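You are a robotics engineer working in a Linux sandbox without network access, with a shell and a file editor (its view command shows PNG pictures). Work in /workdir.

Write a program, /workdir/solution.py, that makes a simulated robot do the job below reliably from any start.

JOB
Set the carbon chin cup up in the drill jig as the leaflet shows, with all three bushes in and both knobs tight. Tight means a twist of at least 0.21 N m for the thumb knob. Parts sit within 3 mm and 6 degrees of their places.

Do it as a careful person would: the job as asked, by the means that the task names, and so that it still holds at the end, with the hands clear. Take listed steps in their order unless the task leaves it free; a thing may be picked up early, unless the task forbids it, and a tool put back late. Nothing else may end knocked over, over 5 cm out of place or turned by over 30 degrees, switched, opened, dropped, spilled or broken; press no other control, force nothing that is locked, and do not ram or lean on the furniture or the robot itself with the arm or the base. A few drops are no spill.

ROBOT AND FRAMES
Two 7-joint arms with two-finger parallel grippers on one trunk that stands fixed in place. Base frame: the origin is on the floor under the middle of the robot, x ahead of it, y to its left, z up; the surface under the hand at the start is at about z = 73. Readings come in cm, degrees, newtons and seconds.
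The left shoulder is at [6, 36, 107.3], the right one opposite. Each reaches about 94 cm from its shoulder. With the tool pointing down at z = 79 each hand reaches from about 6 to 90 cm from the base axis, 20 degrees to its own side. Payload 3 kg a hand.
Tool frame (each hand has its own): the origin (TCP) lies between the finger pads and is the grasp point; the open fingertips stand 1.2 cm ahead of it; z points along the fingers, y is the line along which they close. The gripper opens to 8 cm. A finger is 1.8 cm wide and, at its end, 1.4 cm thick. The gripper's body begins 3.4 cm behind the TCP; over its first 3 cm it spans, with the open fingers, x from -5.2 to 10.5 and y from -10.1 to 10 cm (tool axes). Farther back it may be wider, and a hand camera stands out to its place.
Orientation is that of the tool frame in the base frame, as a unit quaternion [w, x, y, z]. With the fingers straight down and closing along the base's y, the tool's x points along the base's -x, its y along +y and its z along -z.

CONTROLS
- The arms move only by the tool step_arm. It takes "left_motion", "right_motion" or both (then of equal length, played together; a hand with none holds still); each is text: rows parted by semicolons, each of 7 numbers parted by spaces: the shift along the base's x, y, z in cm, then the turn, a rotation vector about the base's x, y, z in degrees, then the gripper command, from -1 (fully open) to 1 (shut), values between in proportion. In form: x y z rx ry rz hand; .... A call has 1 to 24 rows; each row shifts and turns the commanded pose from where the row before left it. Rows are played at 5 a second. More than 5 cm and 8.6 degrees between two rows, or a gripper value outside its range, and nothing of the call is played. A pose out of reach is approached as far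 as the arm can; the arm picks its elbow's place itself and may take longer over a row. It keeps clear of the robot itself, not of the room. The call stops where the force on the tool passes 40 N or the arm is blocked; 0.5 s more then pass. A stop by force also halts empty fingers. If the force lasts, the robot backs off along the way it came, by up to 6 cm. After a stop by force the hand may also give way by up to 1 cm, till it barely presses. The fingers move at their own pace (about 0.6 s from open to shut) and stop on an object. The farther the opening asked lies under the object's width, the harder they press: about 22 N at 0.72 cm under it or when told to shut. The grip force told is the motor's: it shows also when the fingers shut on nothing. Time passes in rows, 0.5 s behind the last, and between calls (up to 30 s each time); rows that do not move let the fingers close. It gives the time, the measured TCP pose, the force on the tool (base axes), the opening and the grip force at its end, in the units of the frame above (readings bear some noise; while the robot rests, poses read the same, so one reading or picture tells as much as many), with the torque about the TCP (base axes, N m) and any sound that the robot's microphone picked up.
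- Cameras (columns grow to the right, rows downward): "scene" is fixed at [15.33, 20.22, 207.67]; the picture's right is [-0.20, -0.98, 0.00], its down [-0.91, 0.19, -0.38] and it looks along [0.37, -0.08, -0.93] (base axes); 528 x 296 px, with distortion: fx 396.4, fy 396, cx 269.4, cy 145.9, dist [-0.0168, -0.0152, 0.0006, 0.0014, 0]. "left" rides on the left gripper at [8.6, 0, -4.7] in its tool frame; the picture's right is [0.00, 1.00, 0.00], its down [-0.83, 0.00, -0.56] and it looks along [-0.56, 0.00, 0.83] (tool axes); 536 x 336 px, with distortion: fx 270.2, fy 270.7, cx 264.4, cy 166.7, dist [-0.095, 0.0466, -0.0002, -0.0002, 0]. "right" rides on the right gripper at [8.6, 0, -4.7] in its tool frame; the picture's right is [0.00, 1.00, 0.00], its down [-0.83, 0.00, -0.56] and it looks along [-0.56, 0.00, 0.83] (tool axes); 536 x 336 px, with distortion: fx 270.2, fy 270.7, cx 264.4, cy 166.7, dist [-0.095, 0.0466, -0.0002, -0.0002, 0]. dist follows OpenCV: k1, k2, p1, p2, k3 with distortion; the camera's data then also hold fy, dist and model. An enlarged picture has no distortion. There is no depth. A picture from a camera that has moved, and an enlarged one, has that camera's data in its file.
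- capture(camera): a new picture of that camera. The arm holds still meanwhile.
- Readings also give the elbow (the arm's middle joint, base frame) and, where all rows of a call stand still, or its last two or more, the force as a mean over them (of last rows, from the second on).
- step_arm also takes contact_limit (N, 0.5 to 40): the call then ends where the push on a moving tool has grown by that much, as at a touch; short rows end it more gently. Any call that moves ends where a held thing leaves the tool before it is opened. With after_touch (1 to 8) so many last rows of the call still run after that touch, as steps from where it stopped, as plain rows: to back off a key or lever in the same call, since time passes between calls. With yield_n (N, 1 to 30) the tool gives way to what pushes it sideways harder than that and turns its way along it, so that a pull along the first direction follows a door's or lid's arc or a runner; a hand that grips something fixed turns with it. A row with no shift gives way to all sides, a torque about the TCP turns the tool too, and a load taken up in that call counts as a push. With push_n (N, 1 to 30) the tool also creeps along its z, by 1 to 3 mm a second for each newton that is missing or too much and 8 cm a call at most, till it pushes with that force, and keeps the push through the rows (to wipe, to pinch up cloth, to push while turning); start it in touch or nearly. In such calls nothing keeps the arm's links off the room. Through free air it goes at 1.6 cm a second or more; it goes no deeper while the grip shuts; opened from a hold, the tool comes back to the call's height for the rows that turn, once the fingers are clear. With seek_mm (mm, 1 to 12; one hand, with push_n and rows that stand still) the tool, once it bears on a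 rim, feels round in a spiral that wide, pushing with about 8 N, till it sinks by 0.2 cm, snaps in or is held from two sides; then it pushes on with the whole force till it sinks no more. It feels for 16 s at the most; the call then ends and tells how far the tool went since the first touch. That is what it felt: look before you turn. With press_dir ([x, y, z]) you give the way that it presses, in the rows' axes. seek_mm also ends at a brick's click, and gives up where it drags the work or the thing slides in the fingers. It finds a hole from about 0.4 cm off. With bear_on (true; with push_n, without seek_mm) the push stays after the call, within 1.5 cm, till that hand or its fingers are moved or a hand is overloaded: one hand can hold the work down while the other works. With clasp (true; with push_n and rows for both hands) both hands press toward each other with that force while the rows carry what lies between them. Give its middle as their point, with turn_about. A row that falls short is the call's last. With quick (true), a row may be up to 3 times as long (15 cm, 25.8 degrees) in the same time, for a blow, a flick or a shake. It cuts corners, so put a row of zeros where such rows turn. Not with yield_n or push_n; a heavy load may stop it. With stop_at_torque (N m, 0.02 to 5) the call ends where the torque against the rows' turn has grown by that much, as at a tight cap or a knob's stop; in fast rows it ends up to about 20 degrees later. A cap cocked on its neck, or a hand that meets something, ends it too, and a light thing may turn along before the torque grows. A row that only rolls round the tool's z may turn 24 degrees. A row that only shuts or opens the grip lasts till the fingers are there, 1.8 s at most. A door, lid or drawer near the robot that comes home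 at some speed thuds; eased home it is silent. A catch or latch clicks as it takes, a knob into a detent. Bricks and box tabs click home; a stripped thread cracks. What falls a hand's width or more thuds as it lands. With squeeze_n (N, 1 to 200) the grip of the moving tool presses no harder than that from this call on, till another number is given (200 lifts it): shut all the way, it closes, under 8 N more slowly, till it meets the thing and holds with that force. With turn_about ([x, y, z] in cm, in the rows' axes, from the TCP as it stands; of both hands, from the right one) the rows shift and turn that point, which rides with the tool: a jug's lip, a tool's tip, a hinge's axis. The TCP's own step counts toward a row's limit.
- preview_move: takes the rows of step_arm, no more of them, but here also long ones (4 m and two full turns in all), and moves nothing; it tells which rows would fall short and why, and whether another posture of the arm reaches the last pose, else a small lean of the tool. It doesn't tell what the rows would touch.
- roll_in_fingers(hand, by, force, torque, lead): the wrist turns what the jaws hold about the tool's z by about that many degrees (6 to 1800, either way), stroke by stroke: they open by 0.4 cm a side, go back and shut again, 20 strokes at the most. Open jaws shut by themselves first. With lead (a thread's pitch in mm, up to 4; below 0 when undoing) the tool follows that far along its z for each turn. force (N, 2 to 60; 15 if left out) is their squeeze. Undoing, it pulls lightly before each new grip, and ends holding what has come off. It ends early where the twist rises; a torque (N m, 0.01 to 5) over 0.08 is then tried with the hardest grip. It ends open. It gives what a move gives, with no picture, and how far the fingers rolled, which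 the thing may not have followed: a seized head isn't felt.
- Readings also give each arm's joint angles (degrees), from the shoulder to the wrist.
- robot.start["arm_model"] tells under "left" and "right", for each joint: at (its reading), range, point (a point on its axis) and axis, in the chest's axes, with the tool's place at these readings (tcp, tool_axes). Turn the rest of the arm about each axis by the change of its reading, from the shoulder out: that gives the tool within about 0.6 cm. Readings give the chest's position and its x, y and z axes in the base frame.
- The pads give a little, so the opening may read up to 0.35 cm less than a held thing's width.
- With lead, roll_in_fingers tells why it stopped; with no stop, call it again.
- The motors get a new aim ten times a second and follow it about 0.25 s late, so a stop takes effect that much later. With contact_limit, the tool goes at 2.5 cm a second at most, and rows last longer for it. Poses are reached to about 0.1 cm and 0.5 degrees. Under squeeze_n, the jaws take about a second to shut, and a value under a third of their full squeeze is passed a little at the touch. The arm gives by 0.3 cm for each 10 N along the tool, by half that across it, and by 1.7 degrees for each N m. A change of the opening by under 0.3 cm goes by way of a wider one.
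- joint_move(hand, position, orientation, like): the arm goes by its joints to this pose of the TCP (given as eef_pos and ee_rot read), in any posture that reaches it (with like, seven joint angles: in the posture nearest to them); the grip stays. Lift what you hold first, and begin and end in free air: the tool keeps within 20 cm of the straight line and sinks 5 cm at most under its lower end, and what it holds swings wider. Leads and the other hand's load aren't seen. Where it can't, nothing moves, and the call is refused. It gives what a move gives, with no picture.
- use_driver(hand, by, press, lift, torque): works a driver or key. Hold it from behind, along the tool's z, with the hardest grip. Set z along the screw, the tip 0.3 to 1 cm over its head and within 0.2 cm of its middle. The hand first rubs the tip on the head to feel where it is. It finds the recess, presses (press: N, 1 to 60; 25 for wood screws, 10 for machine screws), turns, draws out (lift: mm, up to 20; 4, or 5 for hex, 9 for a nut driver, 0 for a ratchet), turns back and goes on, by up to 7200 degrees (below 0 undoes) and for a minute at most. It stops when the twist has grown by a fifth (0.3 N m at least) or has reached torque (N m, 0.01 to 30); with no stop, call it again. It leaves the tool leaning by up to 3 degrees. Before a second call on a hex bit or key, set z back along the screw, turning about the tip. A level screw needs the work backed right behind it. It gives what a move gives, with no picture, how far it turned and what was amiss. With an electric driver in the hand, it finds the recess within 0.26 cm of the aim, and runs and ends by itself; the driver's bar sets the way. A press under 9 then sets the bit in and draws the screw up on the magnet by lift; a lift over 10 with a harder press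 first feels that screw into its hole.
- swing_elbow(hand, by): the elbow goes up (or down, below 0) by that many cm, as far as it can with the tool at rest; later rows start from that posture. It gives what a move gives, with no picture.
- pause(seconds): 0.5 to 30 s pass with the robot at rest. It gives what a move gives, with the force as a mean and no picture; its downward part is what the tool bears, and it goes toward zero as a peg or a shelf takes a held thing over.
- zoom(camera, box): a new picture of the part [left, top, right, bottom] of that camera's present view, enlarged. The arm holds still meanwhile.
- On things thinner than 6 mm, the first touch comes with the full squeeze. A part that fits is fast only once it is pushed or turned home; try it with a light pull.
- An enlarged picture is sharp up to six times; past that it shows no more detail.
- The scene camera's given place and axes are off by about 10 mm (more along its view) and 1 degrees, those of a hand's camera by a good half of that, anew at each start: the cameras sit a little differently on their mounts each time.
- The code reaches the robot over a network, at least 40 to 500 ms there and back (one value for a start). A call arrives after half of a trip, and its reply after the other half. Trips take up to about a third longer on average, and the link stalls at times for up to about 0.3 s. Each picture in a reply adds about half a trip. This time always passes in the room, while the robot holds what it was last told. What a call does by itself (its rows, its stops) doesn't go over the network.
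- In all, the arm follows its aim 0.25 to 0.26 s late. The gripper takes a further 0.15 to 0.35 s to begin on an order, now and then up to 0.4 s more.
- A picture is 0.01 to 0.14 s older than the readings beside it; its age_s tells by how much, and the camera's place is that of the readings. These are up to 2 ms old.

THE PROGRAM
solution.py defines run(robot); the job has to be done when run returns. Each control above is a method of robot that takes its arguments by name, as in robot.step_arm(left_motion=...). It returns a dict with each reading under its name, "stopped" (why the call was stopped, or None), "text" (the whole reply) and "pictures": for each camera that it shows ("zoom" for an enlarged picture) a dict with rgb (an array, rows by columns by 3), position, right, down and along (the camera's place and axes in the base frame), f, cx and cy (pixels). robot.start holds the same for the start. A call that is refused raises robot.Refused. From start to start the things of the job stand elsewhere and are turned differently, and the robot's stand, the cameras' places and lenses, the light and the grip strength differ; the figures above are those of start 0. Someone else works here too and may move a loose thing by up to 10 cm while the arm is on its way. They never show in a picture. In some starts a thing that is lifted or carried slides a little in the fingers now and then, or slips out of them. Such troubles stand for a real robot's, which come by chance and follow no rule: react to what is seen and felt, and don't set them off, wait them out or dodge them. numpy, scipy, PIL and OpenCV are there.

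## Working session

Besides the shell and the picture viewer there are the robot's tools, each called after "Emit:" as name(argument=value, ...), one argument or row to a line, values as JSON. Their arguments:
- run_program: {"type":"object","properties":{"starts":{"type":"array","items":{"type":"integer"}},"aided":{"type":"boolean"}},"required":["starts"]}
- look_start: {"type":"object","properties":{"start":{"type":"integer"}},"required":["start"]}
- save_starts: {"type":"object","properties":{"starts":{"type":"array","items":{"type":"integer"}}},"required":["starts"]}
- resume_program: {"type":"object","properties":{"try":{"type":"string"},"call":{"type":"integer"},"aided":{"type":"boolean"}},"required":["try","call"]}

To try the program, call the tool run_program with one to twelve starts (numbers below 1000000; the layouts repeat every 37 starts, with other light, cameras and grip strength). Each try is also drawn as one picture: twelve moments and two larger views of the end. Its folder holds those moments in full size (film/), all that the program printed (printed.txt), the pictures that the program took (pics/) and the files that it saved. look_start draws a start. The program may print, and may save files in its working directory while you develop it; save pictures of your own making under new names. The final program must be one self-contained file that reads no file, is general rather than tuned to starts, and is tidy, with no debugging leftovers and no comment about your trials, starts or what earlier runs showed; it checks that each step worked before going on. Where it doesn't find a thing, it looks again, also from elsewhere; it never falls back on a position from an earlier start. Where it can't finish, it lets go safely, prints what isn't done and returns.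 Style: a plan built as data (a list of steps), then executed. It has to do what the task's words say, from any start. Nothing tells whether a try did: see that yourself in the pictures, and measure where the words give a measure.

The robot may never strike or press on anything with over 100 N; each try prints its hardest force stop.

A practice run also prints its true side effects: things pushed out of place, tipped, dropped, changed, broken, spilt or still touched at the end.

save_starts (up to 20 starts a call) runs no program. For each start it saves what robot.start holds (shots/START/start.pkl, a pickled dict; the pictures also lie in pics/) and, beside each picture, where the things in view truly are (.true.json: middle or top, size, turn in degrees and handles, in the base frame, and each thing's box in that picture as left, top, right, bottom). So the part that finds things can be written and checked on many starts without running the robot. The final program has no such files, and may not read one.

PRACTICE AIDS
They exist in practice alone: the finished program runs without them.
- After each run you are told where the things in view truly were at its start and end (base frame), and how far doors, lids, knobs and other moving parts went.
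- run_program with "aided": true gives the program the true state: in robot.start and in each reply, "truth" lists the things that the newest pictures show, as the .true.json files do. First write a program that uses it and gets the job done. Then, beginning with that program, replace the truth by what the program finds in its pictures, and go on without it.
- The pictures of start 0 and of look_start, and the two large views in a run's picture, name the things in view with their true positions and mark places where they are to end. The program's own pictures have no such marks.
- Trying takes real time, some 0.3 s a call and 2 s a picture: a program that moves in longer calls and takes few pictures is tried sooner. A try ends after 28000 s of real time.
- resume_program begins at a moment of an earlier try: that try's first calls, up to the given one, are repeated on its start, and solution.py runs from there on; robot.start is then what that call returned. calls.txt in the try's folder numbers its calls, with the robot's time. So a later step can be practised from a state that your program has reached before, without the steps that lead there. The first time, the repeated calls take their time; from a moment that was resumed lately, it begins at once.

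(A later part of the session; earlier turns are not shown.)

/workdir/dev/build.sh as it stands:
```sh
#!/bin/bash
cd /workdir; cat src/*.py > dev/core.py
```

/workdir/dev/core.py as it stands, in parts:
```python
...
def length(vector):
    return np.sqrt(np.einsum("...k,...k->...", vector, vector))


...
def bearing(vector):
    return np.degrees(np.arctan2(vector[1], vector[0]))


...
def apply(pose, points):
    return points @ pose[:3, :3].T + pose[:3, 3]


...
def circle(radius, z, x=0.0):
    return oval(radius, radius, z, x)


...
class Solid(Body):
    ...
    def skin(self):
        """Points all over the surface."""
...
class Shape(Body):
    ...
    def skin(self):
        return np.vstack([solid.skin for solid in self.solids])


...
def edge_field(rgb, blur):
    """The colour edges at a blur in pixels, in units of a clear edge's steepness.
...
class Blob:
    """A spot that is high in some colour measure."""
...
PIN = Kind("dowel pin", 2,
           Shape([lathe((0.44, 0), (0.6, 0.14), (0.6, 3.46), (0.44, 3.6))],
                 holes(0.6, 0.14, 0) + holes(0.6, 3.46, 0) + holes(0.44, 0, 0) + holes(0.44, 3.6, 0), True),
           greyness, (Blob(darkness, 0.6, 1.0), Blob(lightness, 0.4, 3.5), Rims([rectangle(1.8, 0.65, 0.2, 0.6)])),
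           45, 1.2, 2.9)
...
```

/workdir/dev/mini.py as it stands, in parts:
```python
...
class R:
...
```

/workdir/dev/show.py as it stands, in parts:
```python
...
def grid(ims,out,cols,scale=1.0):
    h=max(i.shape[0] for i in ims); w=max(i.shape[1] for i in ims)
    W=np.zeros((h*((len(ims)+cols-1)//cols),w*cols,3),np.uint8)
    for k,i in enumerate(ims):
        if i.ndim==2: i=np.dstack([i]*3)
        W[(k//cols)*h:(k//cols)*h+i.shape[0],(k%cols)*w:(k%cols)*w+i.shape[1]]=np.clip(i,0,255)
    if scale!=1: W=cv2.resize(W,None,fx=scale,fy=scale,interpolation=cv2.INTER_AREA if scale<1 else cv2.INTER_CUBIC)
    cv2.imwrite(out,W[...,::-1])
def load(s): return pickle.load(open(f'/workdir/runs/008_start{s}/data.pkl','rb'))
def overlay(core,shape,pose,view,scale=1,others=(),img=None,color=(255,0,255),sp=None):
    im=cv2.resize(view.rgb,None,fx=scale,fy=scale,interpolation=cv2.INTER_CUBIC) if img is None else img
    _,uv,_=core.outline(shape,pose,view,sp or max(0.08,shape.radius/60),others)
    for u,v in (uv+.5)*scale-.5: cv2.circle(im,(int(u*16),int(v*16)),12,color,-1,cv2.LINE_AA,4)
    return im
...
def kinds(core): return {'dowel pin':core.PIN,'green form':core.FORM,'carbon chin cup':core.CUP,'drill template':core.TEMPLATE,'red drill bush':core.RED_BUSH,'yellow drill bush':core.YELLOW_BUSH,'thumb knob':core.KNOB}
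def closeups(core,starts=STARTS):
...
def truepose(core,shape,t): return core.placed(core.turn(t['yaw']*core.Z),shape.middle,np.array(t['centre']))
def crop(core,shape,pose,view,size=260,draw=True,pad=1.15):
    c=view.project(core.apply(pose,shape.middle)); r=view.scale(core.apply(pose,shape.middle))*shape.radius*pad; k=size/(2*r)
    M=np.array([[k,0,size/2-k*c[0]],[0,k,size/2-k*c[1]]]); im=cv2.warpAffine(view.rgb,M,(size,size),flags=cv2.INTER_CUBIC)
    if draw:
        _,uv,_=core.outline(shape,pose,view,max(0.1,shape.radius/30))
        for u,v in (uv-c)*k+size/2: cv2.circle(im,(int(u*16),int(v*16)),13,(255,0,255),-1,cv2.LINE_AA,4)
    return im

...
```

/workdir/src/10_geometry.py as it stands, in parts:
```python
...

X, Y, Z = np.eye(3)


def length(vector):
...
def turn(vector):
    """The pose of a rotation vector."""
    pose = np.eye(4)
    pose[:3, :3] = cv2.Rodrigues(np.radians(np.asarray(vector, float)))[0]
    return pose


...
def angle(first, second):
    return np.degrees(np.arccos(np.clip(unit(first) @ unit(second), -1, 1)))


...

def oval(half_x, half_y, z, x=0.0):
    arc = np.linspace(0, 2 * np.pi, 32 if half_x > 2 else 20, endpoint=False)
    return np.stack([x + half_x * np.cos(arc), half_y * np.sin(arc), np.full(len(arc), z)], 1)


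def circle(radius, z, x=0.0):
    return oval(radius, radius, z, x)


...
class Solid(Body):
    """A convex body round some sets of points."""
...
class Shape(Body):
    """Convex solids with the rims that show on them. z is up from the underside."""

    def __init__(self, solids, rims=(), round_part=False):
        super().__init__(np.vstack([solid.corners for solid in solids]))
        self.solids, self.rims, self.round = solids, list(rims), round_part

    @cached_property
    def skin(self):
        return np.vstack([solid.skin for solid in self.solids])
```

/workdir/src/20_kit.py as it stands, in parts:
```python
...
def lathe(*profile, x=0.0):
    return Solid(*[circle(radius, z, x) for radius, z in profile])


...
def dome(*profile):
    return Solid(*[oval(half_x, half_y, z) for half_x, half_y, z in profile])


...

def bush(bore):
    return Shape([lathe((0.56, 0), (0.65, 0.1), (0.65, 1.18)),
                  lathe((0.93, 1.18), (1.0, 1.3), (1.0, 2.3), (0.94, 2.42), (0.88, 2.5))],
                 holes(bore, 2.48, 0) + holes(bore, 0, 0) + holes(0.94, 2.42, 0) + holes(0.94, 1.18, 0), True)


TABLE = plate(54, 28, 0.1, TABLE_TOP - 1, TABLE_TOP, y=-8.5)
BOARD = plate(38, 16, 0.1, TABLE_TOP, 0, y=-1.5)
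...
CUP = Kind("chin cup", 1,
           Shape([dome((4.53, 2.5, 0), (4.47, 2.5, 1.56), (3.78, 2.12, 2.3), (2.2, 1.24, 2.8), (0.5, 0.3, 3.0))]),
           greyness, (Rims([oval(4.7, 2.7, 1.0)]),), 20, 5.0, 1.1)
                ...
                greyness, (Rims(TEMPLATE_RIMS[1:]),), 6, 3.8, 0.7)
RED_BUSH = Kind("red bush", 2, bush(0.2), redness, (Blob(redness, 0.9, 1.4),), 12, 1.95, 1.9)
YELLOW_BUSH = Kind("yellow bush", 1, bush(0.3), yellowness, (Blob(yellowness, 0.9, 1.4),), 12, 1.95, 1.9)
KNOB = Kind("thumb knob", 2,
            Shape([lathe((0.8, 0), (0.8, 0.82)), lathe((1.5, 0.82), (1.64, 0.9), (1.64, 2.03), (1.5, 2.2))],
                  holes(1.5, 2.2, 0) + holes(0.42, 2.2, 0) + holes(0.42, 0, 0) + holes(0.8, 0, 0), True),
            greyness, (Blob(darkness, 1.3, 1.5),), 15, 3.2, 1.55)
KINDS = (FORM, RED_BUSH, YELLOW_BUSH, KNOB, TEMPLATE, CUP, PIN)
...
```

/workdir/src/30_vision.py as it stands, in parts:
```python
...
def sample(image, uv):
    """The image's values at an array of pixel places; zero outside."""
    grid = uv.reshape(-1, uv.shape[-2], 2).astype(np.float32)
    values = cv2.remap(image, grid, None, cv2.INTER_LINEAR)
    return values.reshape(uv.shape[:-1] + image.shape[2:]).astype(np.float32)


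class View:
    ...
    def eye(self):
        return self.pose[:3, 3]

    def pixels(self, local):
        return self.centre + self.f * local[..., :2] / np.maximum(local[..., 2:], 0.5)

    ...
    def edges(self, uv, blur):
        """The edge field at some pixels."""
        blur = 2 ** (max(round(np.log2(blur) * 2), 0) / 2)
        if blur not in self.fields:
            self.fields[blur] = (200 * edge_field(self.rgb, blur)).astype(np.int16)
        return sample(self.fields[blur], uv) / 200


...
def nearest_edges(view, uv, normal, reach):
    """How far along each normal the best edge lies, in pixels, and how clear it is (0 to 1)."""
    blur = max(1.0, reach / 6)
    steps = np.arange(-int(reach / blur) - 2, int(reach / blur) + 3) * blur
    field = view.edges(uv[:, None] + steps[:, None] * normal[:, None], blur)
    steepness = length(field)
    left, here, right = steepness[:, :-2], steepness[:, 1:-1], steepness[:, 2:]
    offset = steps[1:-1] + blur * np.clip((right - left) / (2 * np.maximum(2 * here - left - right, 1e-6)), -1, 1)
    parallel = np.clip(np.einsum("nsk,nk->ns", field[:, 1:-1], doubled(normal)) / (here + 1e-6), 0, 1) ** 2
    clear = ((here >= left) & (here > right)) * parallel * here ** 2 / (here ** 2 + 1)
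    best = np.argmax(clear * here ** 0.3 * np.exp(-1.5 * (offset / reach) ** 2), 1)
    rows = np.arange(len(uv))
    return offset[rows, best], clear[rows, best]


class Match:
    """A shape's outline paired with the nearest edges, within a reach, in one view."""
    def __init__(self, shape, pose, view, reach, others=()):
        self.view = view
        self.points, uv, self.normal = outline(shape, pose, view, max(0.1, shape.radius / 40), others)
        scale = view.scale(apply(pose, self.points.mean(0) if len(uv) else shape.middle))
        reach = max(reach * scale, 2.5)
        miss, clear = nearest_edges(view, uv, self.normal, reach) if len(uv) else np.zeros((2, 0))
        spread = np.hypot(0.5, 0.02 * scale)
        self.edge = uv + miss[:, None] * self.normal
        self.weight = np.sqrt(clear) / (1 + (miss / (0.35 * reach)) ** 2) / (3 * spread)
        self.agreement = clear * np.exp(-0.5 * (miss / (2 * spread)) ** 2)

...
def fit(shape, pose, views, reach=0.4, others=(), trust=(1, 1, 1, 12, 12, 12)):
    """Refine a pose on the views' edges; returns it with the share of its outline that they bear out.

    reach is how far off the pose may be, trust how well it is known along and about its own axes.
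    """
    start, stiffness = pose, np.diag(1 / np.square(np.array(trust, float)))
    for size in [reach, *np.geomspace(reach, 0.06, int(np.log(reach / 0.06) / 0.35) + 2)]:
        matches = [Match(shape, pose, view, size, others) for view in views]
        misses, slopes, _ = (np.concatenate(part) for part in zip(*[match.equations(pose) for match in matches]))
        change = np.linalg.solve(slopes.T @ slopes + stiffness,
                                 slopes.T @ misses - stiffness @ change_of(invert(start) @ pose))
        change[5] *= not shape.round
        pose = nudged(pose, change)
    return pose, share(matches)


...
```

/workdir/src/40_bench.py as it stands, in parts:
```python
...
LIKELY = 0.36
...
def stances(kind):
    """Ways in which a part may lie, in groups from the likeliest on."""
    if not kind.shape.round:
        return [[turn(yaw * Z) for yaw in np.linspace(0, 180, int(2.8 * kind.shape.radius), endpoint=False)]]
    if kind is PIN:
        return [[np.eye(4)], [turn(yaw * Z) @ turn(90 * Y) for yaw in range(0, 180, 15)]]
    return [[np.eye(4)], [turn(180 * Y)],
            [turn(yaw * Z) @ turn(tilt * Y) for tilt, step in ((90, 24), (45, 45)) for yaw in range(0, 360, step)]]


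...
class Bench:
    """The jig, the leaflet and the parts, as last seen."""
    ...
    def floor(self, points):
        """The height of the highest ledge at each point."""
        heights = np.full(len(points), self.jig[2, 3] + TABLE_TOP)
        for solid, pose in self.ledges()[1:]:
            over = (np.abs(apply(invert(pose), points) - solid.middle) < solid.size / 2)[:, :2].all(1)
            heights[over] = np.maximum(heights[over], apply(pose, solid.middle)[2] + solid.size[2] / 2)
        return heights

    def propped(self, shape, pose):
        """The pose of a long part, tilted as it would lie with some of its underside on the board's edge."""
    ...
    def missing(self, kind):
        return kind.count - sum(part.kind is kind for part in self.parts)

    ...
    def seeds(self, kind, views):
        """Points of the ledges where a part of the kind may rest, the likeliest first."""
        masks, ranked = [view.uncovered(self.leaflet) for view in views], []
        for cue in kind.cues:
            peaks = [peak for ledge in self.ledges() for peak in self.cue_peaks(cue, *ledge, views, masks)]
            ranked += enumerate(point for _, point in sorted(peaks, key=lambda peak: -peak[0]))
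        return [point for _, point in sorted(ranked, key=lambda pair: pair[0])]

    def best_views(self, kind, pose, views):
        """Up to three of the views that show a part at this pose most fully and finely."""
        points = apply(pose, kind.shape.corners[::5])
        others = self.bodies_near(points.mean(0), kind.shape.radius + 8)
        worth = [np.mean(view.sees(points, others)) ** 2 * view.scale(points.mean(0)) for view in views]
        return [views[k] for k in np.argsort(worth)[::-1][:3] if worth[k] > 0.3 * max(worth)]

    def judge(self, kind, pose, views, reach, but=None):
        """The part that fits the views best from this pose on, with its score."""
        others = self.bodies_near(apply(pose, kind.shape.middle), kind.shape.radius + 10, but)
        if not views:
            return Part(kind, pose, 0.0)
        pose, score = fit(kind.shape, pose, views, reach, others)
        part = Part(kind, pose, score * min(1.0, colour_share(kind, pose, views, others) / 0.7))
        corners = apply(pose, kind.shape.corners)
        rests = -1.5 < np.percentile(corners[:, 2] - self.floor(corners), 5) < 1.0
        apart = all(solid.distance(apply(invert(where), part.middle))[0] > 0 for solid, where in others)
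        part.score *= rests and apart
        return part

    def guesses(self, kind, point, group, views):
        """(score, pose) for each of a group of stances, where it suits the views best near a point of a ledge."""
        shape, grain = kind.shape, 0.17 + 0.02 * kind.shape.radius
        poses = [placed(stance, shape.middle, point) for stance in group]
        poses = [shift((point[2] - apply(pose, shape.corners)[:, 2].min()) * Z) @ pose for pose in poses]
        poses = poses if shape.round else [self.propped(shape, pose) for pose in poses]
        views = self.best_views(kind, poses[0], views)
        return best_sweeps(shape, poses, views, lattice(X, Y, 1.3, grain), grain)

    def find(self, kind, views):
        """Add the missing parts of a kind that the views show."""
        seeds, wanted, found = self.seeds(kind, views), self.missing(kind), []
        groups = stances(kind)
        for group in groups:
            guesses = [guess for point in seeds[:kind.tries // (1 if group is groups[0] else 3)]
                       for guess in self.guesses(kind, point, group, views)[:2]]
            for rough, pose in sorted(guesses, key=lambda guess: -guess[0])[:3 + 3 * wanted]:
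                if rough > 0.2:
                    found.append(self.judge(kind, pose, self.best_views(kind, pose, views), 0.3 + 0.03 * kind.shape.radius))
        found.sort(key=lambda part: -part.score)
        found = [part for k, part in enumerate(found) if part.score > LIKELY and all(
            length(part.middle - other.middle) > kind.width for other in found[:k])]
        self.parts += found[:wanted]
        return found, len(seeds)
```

```bash
cd /workdir && python3 - <<'E'
s=open('/workdir/src/40_bench.py').read()
a=s.index("    def find(self")
s=s[:a]+'''    def search(self, kind, seeds, views, poses=()):
        """The parts of a kind that the views show near some seeds or poses, the surest first."""
        groups, poses = stances(kind), list(poses)
        for group in groups:
            guesses = [guess for point in seeds[:kind.tries // (1 if group is groups[0] else 3)]
                       for guess in self.guesses(kind, point, group, views)[:2]]
            guesses.sort(key=lambda guess: -guess[0])
            poses += [pose for rough, pose in guesses[:3 + 3 * self.missing(kind)] if rough > 0.2]
        found = [self.judge(kind, pose, self.best_views(kind, pose, views), 0.3 + 0.03 * kind.shape.radius)
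                 for pose in poses]
        found.sort(key=lambda part: -part.score)
        return [part for k, part in enumerate(found) if part.score > LIKELY and all(
            length(part.middle - other.middle) > kind.width for other in found[:k])]

    def find(self, kind, views):
        """Add the missing parts of a kind that the views show."""
        found = self.search(kind, self.seeds(kind, views), views)
        self.parts += found[:self.missing(kind)]
        return found, 0

    def seeds_at(self, point):
        """The points of the ledges under a point."""
        levels = np.unique(self.floor(point + circle(1.5, 0)[::2]))
        return [np.append(point[:2], level) for level in levels if level < point[2]]


'''
open('/workdir/src/40_bench.py','w').write(s)
E
dev/build.sh; cat > dev/t_close.py <<'E'
import sys,time; sys.path.insert(0,'/workdir/dev')
from show import *; import core; from core import *
np.set_printoptions(precision=2,suppress=True,linewidth=200)
cal=pickle.load(open('/workdir/dev/cal.pkl','rb')); R={}
rng=np.random.default_rng(0)
for s in map(int,sys.argv[1].split(',')):
  for _,name,t,V in closeups(core,[s]):
    k=kinds(core)[name]; b=Bench(cal[s][0]); t0=time.process_time()
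    f=b.search(k,b.seeds_at(np.array(t['centre'])+rng.normal(0,.3,3)),V)
    if not f: print(s,name,'MISS'); continue
    p=f[0]; e=p.middle-t['centre']; tt=min(p.tilt,180-p.tilt) if k is PIN else p.tilt
    R.setdefault(name,[]).append([length(e),abs(tt-t['tilt']),p.score,time.process_time()-t0])
    if length(e)>.2 or abs(tt-t['tilt'])>3: print(s,name,e,'tilt %.0f:%d score %.2f'%(tt,t['tilt'],p.score))
for n,r in R.items(): r=np.array(r); print(n,'mean',r.mean(0),'min score %.2f'%r[:,2].min())
E
export OMP_NUM_THREADS=1 OPENBLAS_NUM_THREADS=1; (python3 dev/t_close.py 2,3,4,7,8,9 > /tmp/o1 & python3 dev/t_close.py 11,13,14,15,17,18 >/tmp/o2; wait); cat /tmp/o1 /tmp/o2
```

```text
2 red drill bush [-0.02 -0.01  0.01] tilt 3:0 score 0.70
2 thumb knob [ 0.04 -0.03 -0.02] tilt 3:0 score 0.58
3 carbon chin cup MISS
3 red drill bush [-0.02  0.06  0.09] tilt 4:0 score 0.73
4 carbon chin cup MISS
4 red drill bush [-0.04  0.09  0.21] tilt 3:0 score 0.73
7 carbon chin cup [ 0.08  0.07 -0.  ] tilt 4:0 score 0.38
7 red drill bush [0.04 0.03 0.12] tilt 4:0 score 0.71
8 red drill bush [-0.06  0.03  0.12] tilt 4:0 score 0.76
8 carbon chin cup [-0.16  0.17  0.28] tilt 8:18 score 0.37
8 thumb knob [ 0.04 -0.01  0.07] tilt 7:0 score 0.53
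8 red drill bush [-0.03 -0.02  0.1 ] tilt 3:0 score 0.71
9 carbon chin cup [-0.24  0.13  0.3 ] tilt 12:12 score 0.38
9 yellow drill bush [-0.02  0.08  0.2 ] tilt 3:0 score 0.71
9 red drill bush [-0.04  0.08  0.2 ] tilt 2:0 score 0.76
green form mean [0.1  0.4  0.75 0.41] min score 0.48
carbon chin cup mean [0.25 4.24 0.41 0.36] min score 0.37
dowel pin mean [0.09 0.62 0.7  0.41] min score 0.67
thumb knob mean [0.11 1.87 0.62 0.68] min score 0.53
yellow drill bush mean [0.15 1.99 0.69 0.52] min score 0.63
red drill bush mean [0.12 2.76 0.72 0.52] min score 0.68
drill template mean [0.05 0.28 0.76 0.32] min score 0.69
11 carbon chin cup [-0.07  0.05  0.19] tilt 9:12 score 0.38
13 red drill bush [ 0.   -0.04  0.12] tilt 3:0 score 0.74
14 carbon chin cup MISS
14 red drill bush [-0.11 -0.02  0.17] tilt 5:0 score 0.74
14 red drill bush [-0.13 -0.01  0.16] tilt 5:0 score 0.74
14 yellow drill bush [-0.08 -0.05  0.18] tilt 2:0 score 0.75
14 thumb knob [-0.11 -0.08  0.17] tilt 7:0 score 0.48
15 green form [-0.16  0.33  0.24] tilt 6:0 score 0.38
15 carbon chin cup [-0.42  0.23  0.22] tilt 6:0 score 0.37
17 carbon chin cup MISS
17 red drill bush [-0.02 -0.03  0.  ] tilt 3:0 score 0.73
17 red drill bush [-0.01 -0.01  0.02] tilt 4:0 score 0.73
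17 drill template [ 0.08 -0.14 -0.23] tilt 2:0 score 0.72
17 yellow drill bush [-0.09 -0.03  0.  ] tilt 4:0 score 0.70
17 thumb knob [-0.06 -0.23  0.01] tilt 88:90 score 0.58
green form mean [0.14 1.29 0.65 0.41] min score 0.38
dowel pin mean [0.1  0.63 0.71 0.41] min score 0.61
thumb knob mean [0.1  1.88 0.62 0.59] min score 0.48
carbon chin cup mean [0.25 3.26 0.46 0.31] min score 0.37
drill template mean [0.1  0.66 0.75 0.29] min score 0.63
red drill bush mean [0.1  2.87 0.72 0.59] min score 0.66
yellow drill bush mean [0.12 2.33 0.69 0.52] min score 0.63
```

```bash
cd /workdir && python3 - <<'E'
g=open('/workdir/src/10_geometry.py').read()
g=g.replace('''def oval(half_x, half_y, z, x=0.0):
    arc = np.linspace(0, 2 * np.pi, 32 if half_x > 2 else 20, endpoint=False)
    return np.stack([x + half_x * np.cos(arc), half_y * np.sin(arc), np.full(len(arc), z)], 1)


def circle(radius, z, x=0.0):
    return oval(radius, radius, z, x)
''','''def oval(half_x, half_y, z, x=0.0, sides=32):
    arc = np.linspace(0, 2 * np.pi, sides, endpoint=False)
    return np.stack([x + half_x * np.cos(arc), half_y * np.sin(arc), np.full(sides, z)], 1)


def circle(radius, z, x=0.0, sides=20):
    return oval(radius, radius, z, x, sides)
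''').replace('''    """Convex solids with the rims that show on them. z is up from the underside."""

    def __init__(self, solids, rims=(), round_part=False):''','''    """Convex solids with the rims that show on them.

    z is up from the underside, and the shape looks the same after each of so many spins round it.
    """

    def __init__(self, solids, rims=(), spins=2):''').replace("self.solids, self.rims, self.round = solids, list(rims), round_part","self.solids, self.rims, self.spins = solids, list(rims), spins\n        self.long, self.round = spins == 2, spins == ROUND").replace("X, Y, Z = np.eye(3)\n","X, Y, Z = np.eye(3)\nROUND = 24\n")
open('/workdir/src/10_geometry.py','w').write(g)
s=open('/workdir/src/30_vision.py').read()
s=s.replace("np.hypot(0.5, 0.02 * scale)","np.hypot(0.5, (0.016 + 0.003 * shape.radius) * scale)").replace("    for size in [reach, *np.geomspace(reach, 0.06, int(np.log(reach / 0.06) / 0.35) + 2)]:","    finest = min(0.05 + 0.015 * shape.radius, reach)\n    for size in [reach, *np.geomspace(reach, finest, int(np.log(reach / finest) / 0.35) + 2), finest]:")
open('/workdir/src/30_vision.py','w').write(s)
s=open('/workdir/src/40_bench.py').read()
s=s.replace("if not kind.shape.round:","if kind.shape.long:").replace("poses if shape.round else [self.propped(shape, pose) for pose in poses]","[self.propped(shape, pose) for pose in poses] if shape.long else poses")
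open('/workdir/src/40_bench.py','w').write(s)
k=open('/workdir/src/20_kit.py').read()
k=k.replace(", True)",", ROUND)")
open('/workdir/src/20_kit.py','w').write(k)
E
dev/build.sh; cat > dev/t_dims.py <<'E'
import sys,time; sys.path.insert(0,'/workdir/dev')
from show import *; import core; from core import *
np.set_printoptions(precision=3,suppress=True,linewidth=200)
def B(p): return Shape([lathe((.55,0),(p[0],.1),(p[0],p[1])),lathe((p[2],p[1]),(p[3],p[1]+p[8]),(p[3],p[7]),(p[2],2.42),(p[4],2.5))],[circle(p[2],p[9]),circle(p[5],2.5),circle(p[6],p[10]),circle(p[2],p[1])],ROUND)
M={
'red':(B,[.65,1.2,.95,1.0,.88,.31,.2,2.28,.12,2.42,2.39]),
'yellow':(B,[.65,1.2,.95,1.0,.88,.41,.3,2.28,.12,2.42,2.39]),
'knob':(lambda p:Shape([lathe((p[5],0),(p[5],p[6])),Solid(circle(p[7],p[6]),circle(p[0],p[1],0,10),circle(p[0],p[2],0,10),circle(p[3],2.2))],[circle(p[3],2.2),circle(p[4],2.2),circle(p[7],p[8])],10),[1.68,.88,2.03,1.42,.41,.8,.8,1.52,2.1]),
'cup':(lambda p:Shape([dome((p[0],p[1],0),(p[2],p[3],p[4]),(p[2]*p[7],p[3]*p[8],2.0),(p[2]*p[5],p[3]*p[9],2.4),(p[2]*p[6],p[3]*p[10],2.75),(p[2]*.15,p[3]*.15,3.0))]),[4.53,2.5,4.46,2.5,1.56,.8,.55,.93,.93,.8,.55]),
}
C=closeups(core); cal=pickle.load(open('/workdir/dev/cal.pkl','rb'))
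for key in sys.argv[1].split(','):
    f,p=M[key]; p=np.array(p,float); S=[]; n=0
    for s,name,t,V in C:
        if key not in name: continue
        if t['tilt']<1 and n<8:
            n+=1; q=truepose(core,f(p),t); q[2,3]=round(t['foot_top_z'][0])+cal[s][0][2,3]-74
            q=max((fit(f(p),q@turn(a*Z),V,.2,trust=(1,1,.01,.01,.01,10)) for a in ((0,12,24) if key=='knob' else (0,))),key=lambda x:x[1])[0]
            S.append([q,V,(1,1,.01,.01,.01,10)])
        elif t['tilt']>40:
            b=Bench(cal[s][0]); q=b.search(kinds(core)[name],b.seeds_at(np.array(t['centre'])),V)[0].pose
            q=max((fit(f(p),q@turn(a*Z),V,.2) for a in (0,12,24)),key=lambda x:x[1])[0]; S+=[[q,V,(1,1,1,10,10,10)]]*2
    def score(p):
        sh=f(p); return np.mean([Match(sh,q,v,.12).agreement.mean() for q,V,_ in S for v in V])
    for step in(.06,.04,.03,.02,.01):
        for e in S: e[0],_=fit(f(p),e[0],e[1],.15,trust=e[2])
        for k in range(len(p)):
            c=[p+np.eye(len(p))[k]*step*d for d in(0,-1,1)]; p=c[int(np.argmax([score(x) for x in c]))]
    E=[fit(f(p),q,V,.2) for q,V,tr in S if tr[2]<.1]
    print(key,p,'%.3f'%score(p),'free tilt',np.array([angle(q[:3,2],Z) for q,_ in E]).round(1),flush=True)
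    grid([crop(core,f(p),q,v,400) for q,V,_ in S[:2]+S[-2:] for v in V],f'/workdir/pics/d_{key}.png',4)
E
export OMP_NUM_THREADS=1 OPENBLAS_NUM_THREADS=1; (python3 dev/t_dims.py red,yellow & python3 dev/t_dims.py cup,knob; wait); python3 -c "
import cv2,numpy as np
cv2.imwrite('/workdir/pics/a.png',np.vstack([cv2.imread(f'/workdir/pics/d_{k}.png') for k in ('cup','knob')]))"
```

```text
cup [4.55 2.5  4.46 2.5  1.4  0.86 0.55 0.93 0.93 0.72 0.55] 0.610 free tilt [1.  2.7 1.5 0.3 2.5 1.7 1.7]
red [0.68 1.22 0.98 1.02 0.92 0.3  0.19 2.32 0.16 2.42 2.39] 0.784 free tilt [0.4 0.1 0.2 0.8 0.5 0.3 0.6 0.1]
knob [1.75 0.85 2.02 1.52 0.43 0.9  0.81 1.56 2.1 ] 0.691 free tilt [1.5 0.7 0.6 0.4 0.2 0.6 0.4 0.2]
yellow [0.7  1.2  0.95 1.   0.94 0.29 0.36 2.38 0.08 2.42 2.39] 0.752 free tilt [1.4 1.6 2.4 1.3 0.4 1.8 0.8 1.8]
```

View /workdir/pics/a.png

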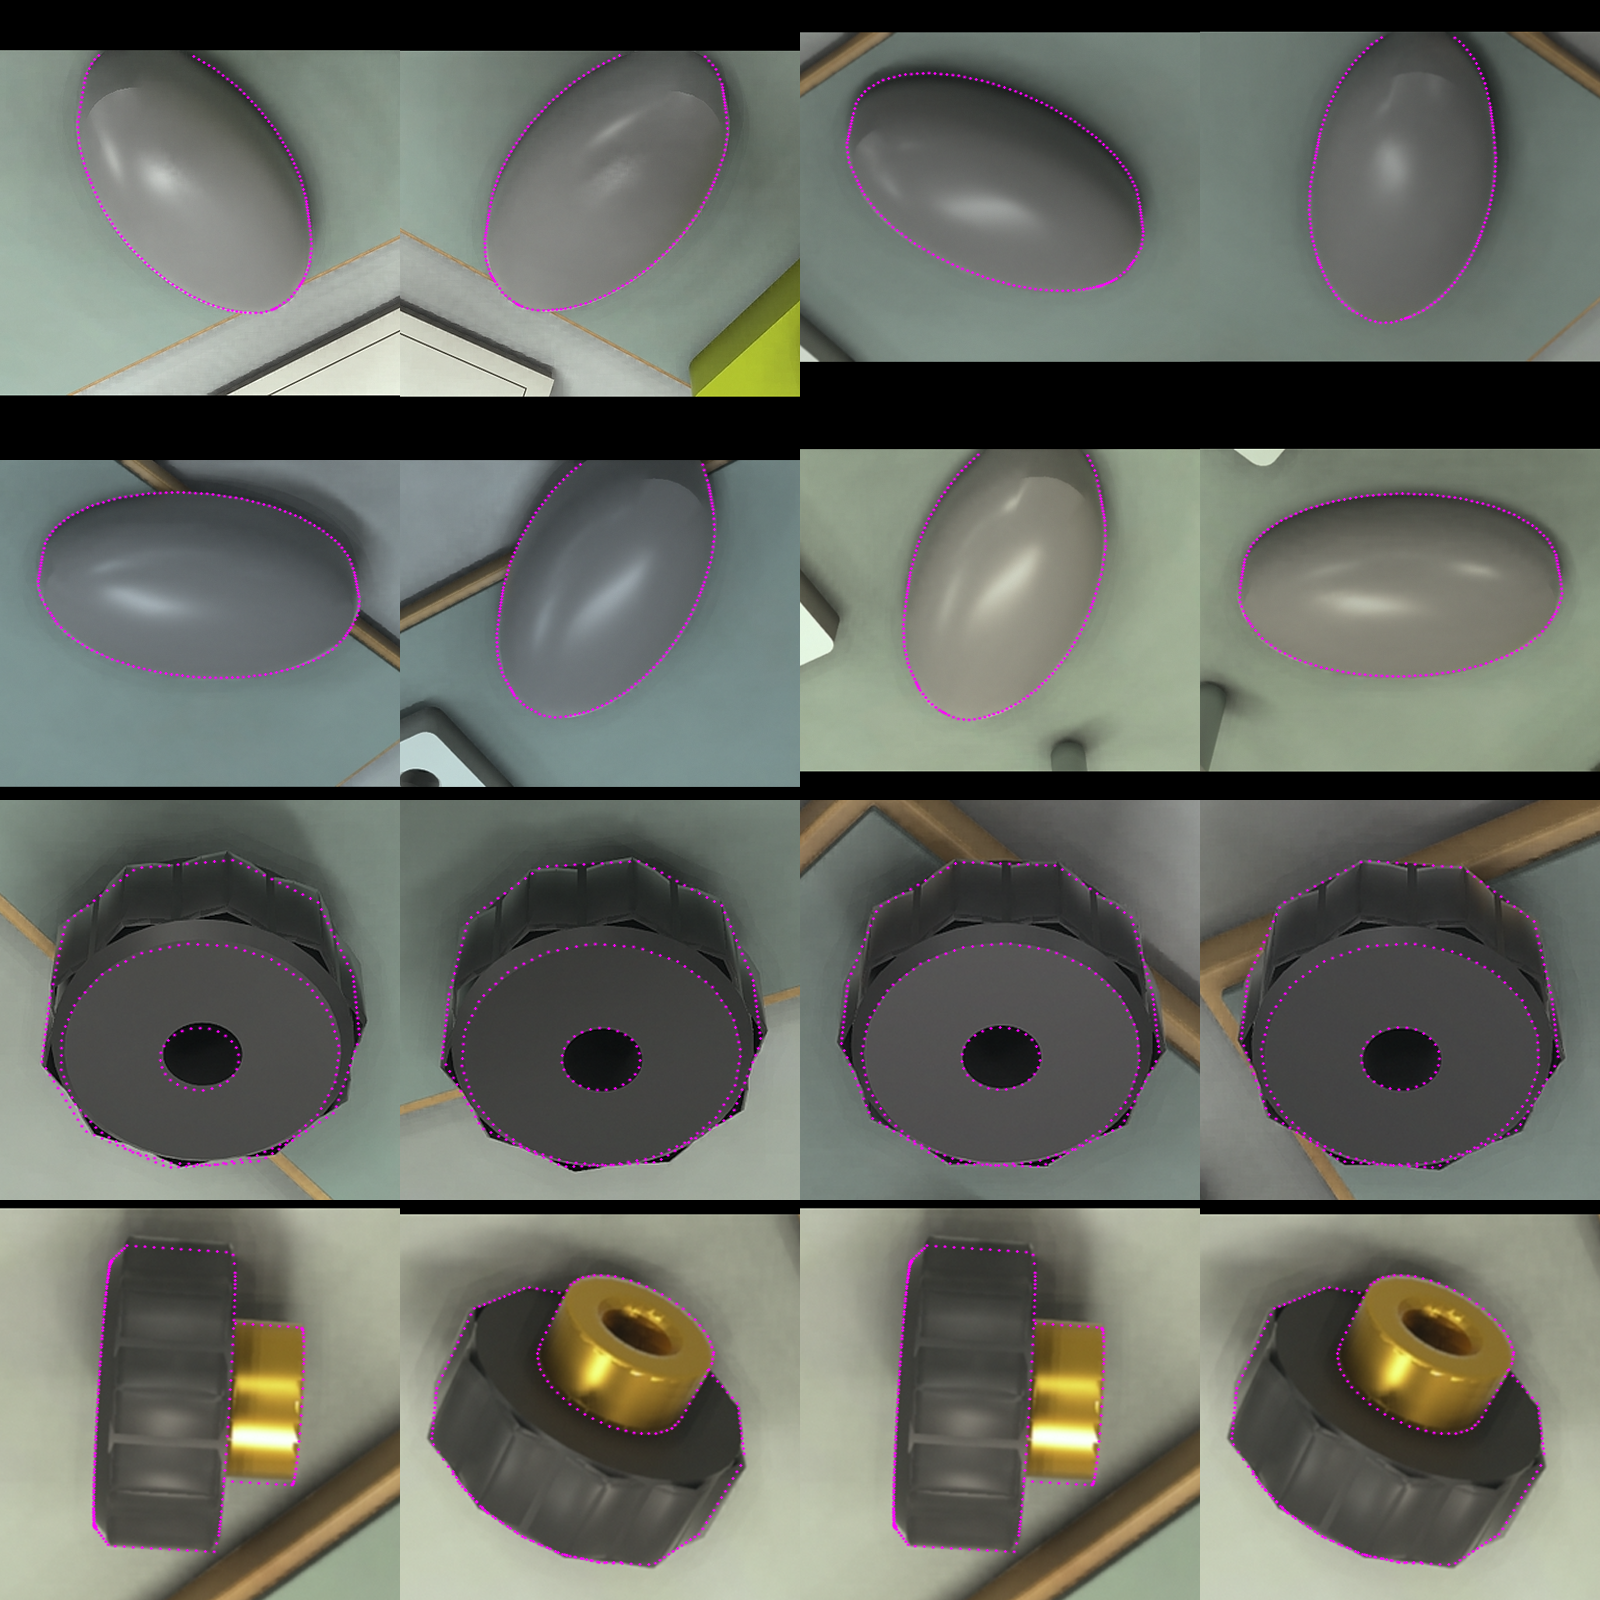

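```bash
cd /workdir && python3 - <<'E'
k=open('/workdir/src/20_kit.py').read()
a=k.index("def bush("); b=k.index("TABLE = plate")
k=k[:a]+'''def bush(bore):
    return Shape([lathe((0.56, 0), (0.68, 0.1), (0.68, 1.21)),
                  lathe((0.97, 1.21), (1.02, 1.35), (1.02, 2.32), (0.97, 2.42), (0.92, 2.5))],
                 [circle(0.97, 2.42), circle(bore + 0.11, 2.5), circle(0.97, 1.21), circle(bore, 0)], ROUND)


'''+k[b:]
k=k.replace("bush(0.2)","bush(0.19)").replace("dome((4.53, 2.5, 0), (4.47, 2.5, 1.56), (3.78, 2.12, 2.3), (2.2, 1.24, 2.8), (0.5, 0.3, 3.0))","dome((4.55, 2.5, 0), (4.46, 2.5, 1.4), (4.15, 2.3, 2.0), (3.75, 1.85, 2.4), (2.45, 1.35, 2.75),\n                       (0.7, 0.4, 3.0))")
a=k.index("            Shape([lathe((0.8, 0)"); b=k.index("            greyness, (Blob(darkness, 1.3")
k=k[:a]+'''            Shape([lathe((0.9, 0), (0.9, 0.81)),
                   Solid(circle(1.56, 0.81), circle(1.76, 0.86, sides=10), circle(1.76, 2.02, sides=10), circle(1.52, 2.2))],
                  [circle(1.52, 2.2), circle(0.43, 2.2), circle(0.45, 0), circle(0.87, 0)], 10),
'''+k[b:]
open('/workdir/src/20_kit.py','w').write(k)
E
dev/build.sh; export OMP_NUM_THREADS=1 OPENBLAS_NUM_THREADS=1; (python3 dev/t_close.py 2,3,4,7,8,9 > /tmp/o1 & python3 dev/t_close.py 11,13,14,15,17,18 >/tmp/o2; wait); cat /tmp/o1 /tmp/o2
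```

```text
2 green form MISS
2 carbon chin cup [0.19 0.08 0.02] tilt 5:0 score 0.55
3 carbon chin cup [-0.28  0.14  0.26] tilt 6:0 score 0.41
4 carbon chin cup MISS
7 red drill bush [0.06 0.04 0.06] tilt 5:0 score 0.75
8 carbon chin cup [-0.06  0.04  0.2 ] tilt 7:18 score 0.48
8 thumb knob [ 0.03 -0.01  0.04] tilt 4:0 score 0.61
9 carbon chin cup [-0.23  0.1   0.17] tilt 14:12 score 0.42
9 thumb knob [0.02 0.08 0.1 ] tilt 8:0 score 0.59
carbon chin cup mean [0.25 5.12 0.47 0.36] min score 0.41
dowel pin mean [0.09 0.62 0.71 0.42] min score 0.68
thumb knob mean [0.1  1.52 0.7  0.72] min score 0.59
yellow drill bush mean [0.13 1.24 0.74 0.56] min score 0.69
red drill bush mean [0.1  1.26 0.78 0.55] min score 0.73
drill template mean [0.06 0.3  0.81 0.32] min score 0.74
green form mean [0.11 0.37 0.78 0.39] min score 0.57
11 carbon chin cup [ 0.04 -0.05  0.02] tilt 9:12 score 0.58
14 carbon chin cup MISS
14 thumb knob [ 0.01 -0.    0.03] tilt 8:0 score 0.59
15 green form [-0.17  0.34  0.23] tilt 6:0 score 0.46
15 carbon chin cup [-0.39  0.25  0.11] tilt 6:0 score 0.45
17 carbon chin cup MISS
17 red drill bush [-0.02 -0.04 -0.06] tilt 5:0 score 0.77
17 red drill bush [-0.03 -0.01 -0.04] tilt 6:0 score 0.74
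17 drill template [ 0.08 -0.14 -0.22] tilt 2:0 score 0.77
17 yellow drill bush [-0.06 -0.03 -0.07] tilt 4:0 score 0.76
green form mean [0.14 1.36 0.7  0.42] min score 0.46
dowel pin mean [0.1  0.63 0.72 0.45] min score 0.62
thumb knob mean [0.08 1.   0.74 0.63] min score 0.59
carbon chin cup mean [0.21 3.18 0.54 0.33] min score 0.45
drill template mean [0.09 0.59 0.78 0.3 ] min score 0.61
red drill bush mean [0.08 1.28 0.78 0.63] min score 0.74
yellow drill bush mean [0.11 1.27 0.77 0.61] min score 0.75
```

```bash
cd /workdir && cat > dev/t_c2.py <<'E'
import sys,time; sys.path.insert(0,'/workdir/dev')
from show import *; import core; from core import *
np.set_printoptions(precision=2,suppress=True,linewidth=200)
cal=pickle.load(open('/workdir/dev/cal.pkl','rb')); ims=[]
for a in sys.argv[1:]:
  s,key=a.split(':'); s=int(s)
  for _,name,t,V in closeups(core,[s]):
    if key not in name: continue
    k=kinds(core)[name]; b=Bench(cal[s][0])
    for pt in b.seeds_at(np.array(t['centre'])+[.3,-.2,0]):
        g=b.guesses(k,pt,stances(k)[0],V)[0]; p=b.judge(k,g[1],V,.3+.03*k.shape.radius)
        print(s,name,t['tilt'],pt[2].round(),'rough %.2f'%g[0],apply(g[1],k.shape.middle)-t['centre'],'%.0f'%angle(g[1][:3,2],Z),'yaw',round((bearing(g[1][:3,0])-t['yaw']+90)%180-90),'-> %.2f'%p.score,p.middle-t['centre'],'%.0f'%p.tilt)
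        ims+=[overlay(core,k.shape,p.pose,v,.75,img=overlay(core,k.shape,g[1],v,.75,color=(0,255,255))) for v in V]
grid(ims,'/workdir/pics/a.png',4)
E
python3 dev/t_c2.py 2:form 15:form 4:cup 14:cup 17:cup 15:cup 8:cup
```

```text
2 green form 0 74.0 rough 0.75 [-0.04  0.14  0.  ] 0 yaw -2 -> 0.00 [0.02 0.01 0.08] 0
15 green form 0 73.0 rough 0.68 [-0.04  0.14  0.01] 0 yaw -4 -> 0.00 [-0.05  0.04  0.05] 0
15 green form 0 74.0 rough 0.68 [-0.04  0.14  0.01] 0 yaw -4 -> 0.00 [-0.05  0.04  0.05] 0
4 carbon chin cup 15 73.0 rough 0.43 [-0.58  0.06 -0.05] 14 yaw 1 -> 0.26 [-0.3   0.15 -0.31] 9
4 carbon chin cup 15 74.0 rough 0.42 [-0.23  0.07  0.31] 0 yaw 2 -> 0.44 [-0.07  0.03  0.45] 4
14 carbon chin cup 16 73.0 rough 0.42 [-0.89  0.08 -0.06] 15 yaw 3 -> 0.26 [-0.9   0.17 -0.52] 22
14 carbon chin cup 16 74.0 rough 0.36 [-0.76  0.07  0.3 ] 0 yaw 3 -> 0.22 [-0.71  0.01  0.03] 3
17 carbon chin cup 0 74.0 rough 0.41 [ 0.3  -0.2  -0.09] 0 yaw -13 -> 0.37 [ 0.08 -0.01 -0.27] 8
15 carbon chin cup 0 74.0 rough 0.60 [-0.23  0.33 -0.04] 0 yaw -2 -> 0.44 [-0.4   0.25  0.11] 6
8 carbon chin cup 18 73.0 rough 0.46 [-0.38  0.06 -0.05] 16 yaw 3 -> 0.43 [-0.37 -0.19  0.51] 14
8 carbon chin cup 18 74.0 rough 0.44 [-0.23  0.07  0.27] 0 yaw 3 -> 0.44 [-0.34 -0.22  0.52] 13
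```

View /workdir/pics/a.png

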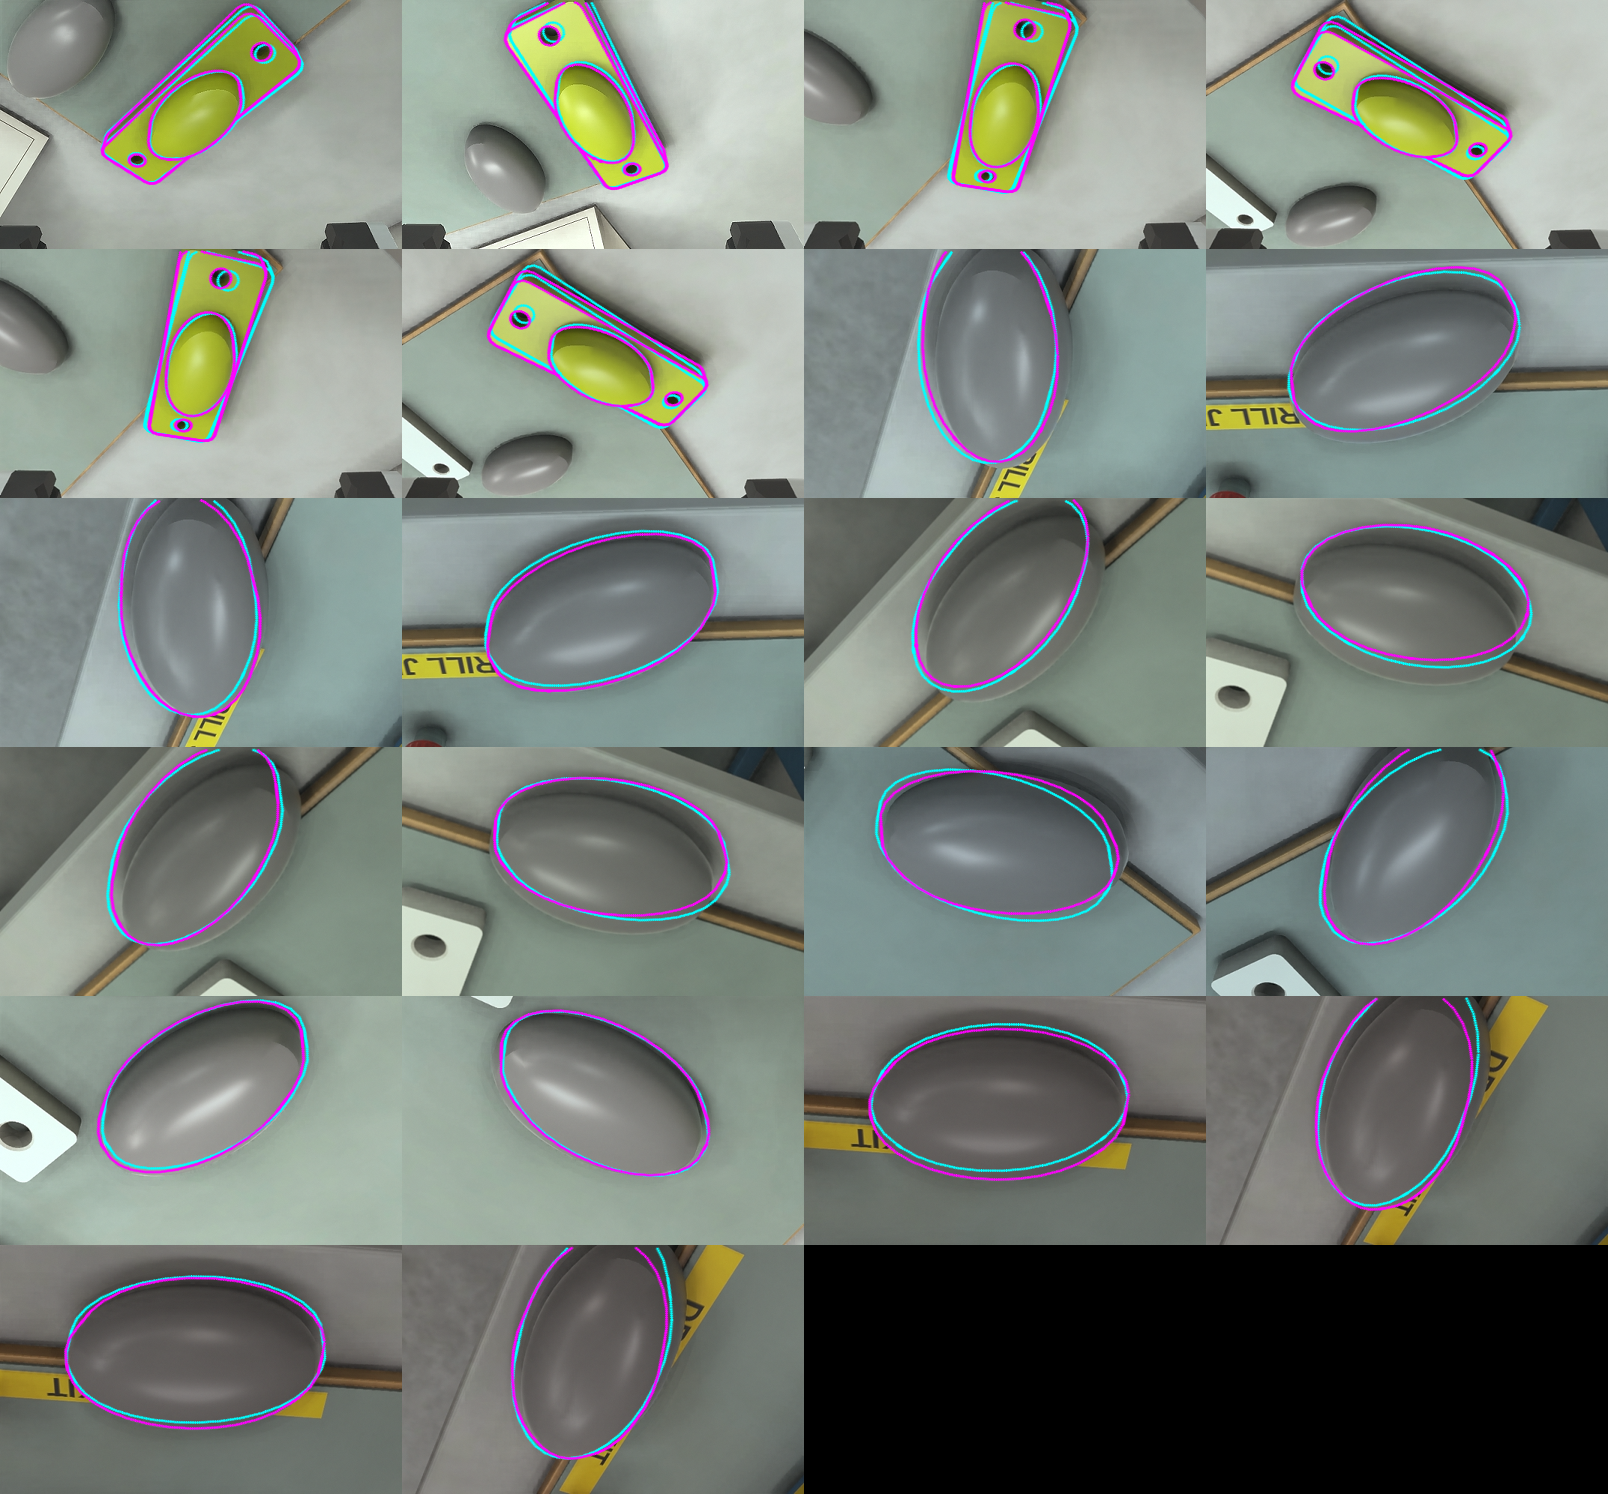

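```bash
cd /workdir && python3 - <<'E'
s=open('/workdir/src/30_vision.py').read()
a=s.index('        """The edge field at some pixels."""'); b=s.index("        return sample(self.fields[blur]")
s=s[:a]+'''        """The edge field at some pixels. Past a blur of two, sharp edges are widened and soft shading stays out."""
        blur = 2 ** (max(round(np.log2(blur) * 2), 0) / 2)
        if blur not in self.fields:
            field = edge_field(self.rgb, min(blur, 2))
            if blur > 2:
                steepness = length(field)[..., None]
                field = cv2.GaussianBlur(field * steepness / (steepness ** 2 + 2), (0, 0), 0.6 * blur) * blur
            self.fields[blur] = (200 * field).astype(np.int16)
'''+s[b:]
s=s.replace("blur = max(1.0, reach / 6)","blur = np.clip(reach / 6, 1, 2)")
open('/workdir/src/30_vision.py','w').write(s)
s=open('/workdir/src/40_bench.py').read()
s=s.replace('''        corners = apply(pose, kind.shape.corners)
        rests = -1.5 < np.percentile(corners[:, 2] - self.floor(corners), 5) < 1.0
''','''        skin = apply(pose, kind.shape.skin)
        gaps = skin[:, 2] - self.floor(skin)
        rests = gaps.min() < 0.7 and np.mean(gaps < -0.7) < 0.05
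''')
open('/workdir/src/40_bench.py','w').write(s)
E
dev/build.sh; export OMP_NUM_THREADS=1 OPENBLAS_NUM_THREADS=1; (python3 dev/t_close.py 2,3,4,7,8,9 > /tmp/o1 & python3 dev/t_close.py 11,13,14,15,17,18 >/tmp/o2; wait); cat /tmp/o1 /tmp/o2
```

```text
3 carbon chin cup [-0.03  0.14 -0.13] tilt 5:0 score 0.51
8 thumb knob [ 0.03 -0.    0.03] tilt 4:0 score 0.62
green form mean [0.09 0.2  0.83 0.39] min score 0.80
carbon chin cup mean [0.11 1.75 0.62 0.27] min score 0.51
dowel pin mean [0.08 0.44 0.72 0.34] min score 0.68
thumb knob mean [0.1  0.97 0.71 0.64] min score 0.61
yellow drill bush mean [0.13 0.64 0.75 0.45] min score 0.69
red drill bush mean [0.1  0.58 0.79 0.48] min score 0.73
drill template mean [0.06 0.3  0.81 0.32] min score 0.74
14 carbon chin cup [-0.14 -0.02  0.01] tilt 24:16 score 0.65
15 carbon chin cup [ 0.08  0.   -0.  ] tilt 8:0 score 0.56
15 thumb knob [-0.02  0.11 -0.03] tilt 7:0 score 0.59
17 red drill bush [-0.02 -0.03 -0.06] tilt 5:0 score 0.77
17 drill template [ 0.08 -0.14 -0.22] tilt 2:0 score 0.77
18 carbon chin cup [-0.12  0.04 -0.03] tilt 6:0 score 0.56
green form mean [0.06 0.33 0.83 0.4 ] min score 0.78
dowel pin mean [0.09 0.51 0.73 0.35] min score 0.67
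thumb knob mean [0.09 0.81 0.74 0.5 ] min score 0.59
carbon chin cup mean [0.11 4.41 0.63 0.27] min score 0.56
drill template mean [0.09 0.59 0.78 0.28] min score 0.61
red drill bush mean [0.08 0.77 0.79 0.49] min score 0.74
yellow drill bush mean [0.1  0.47 0.78 0.47] min score 0.75
```

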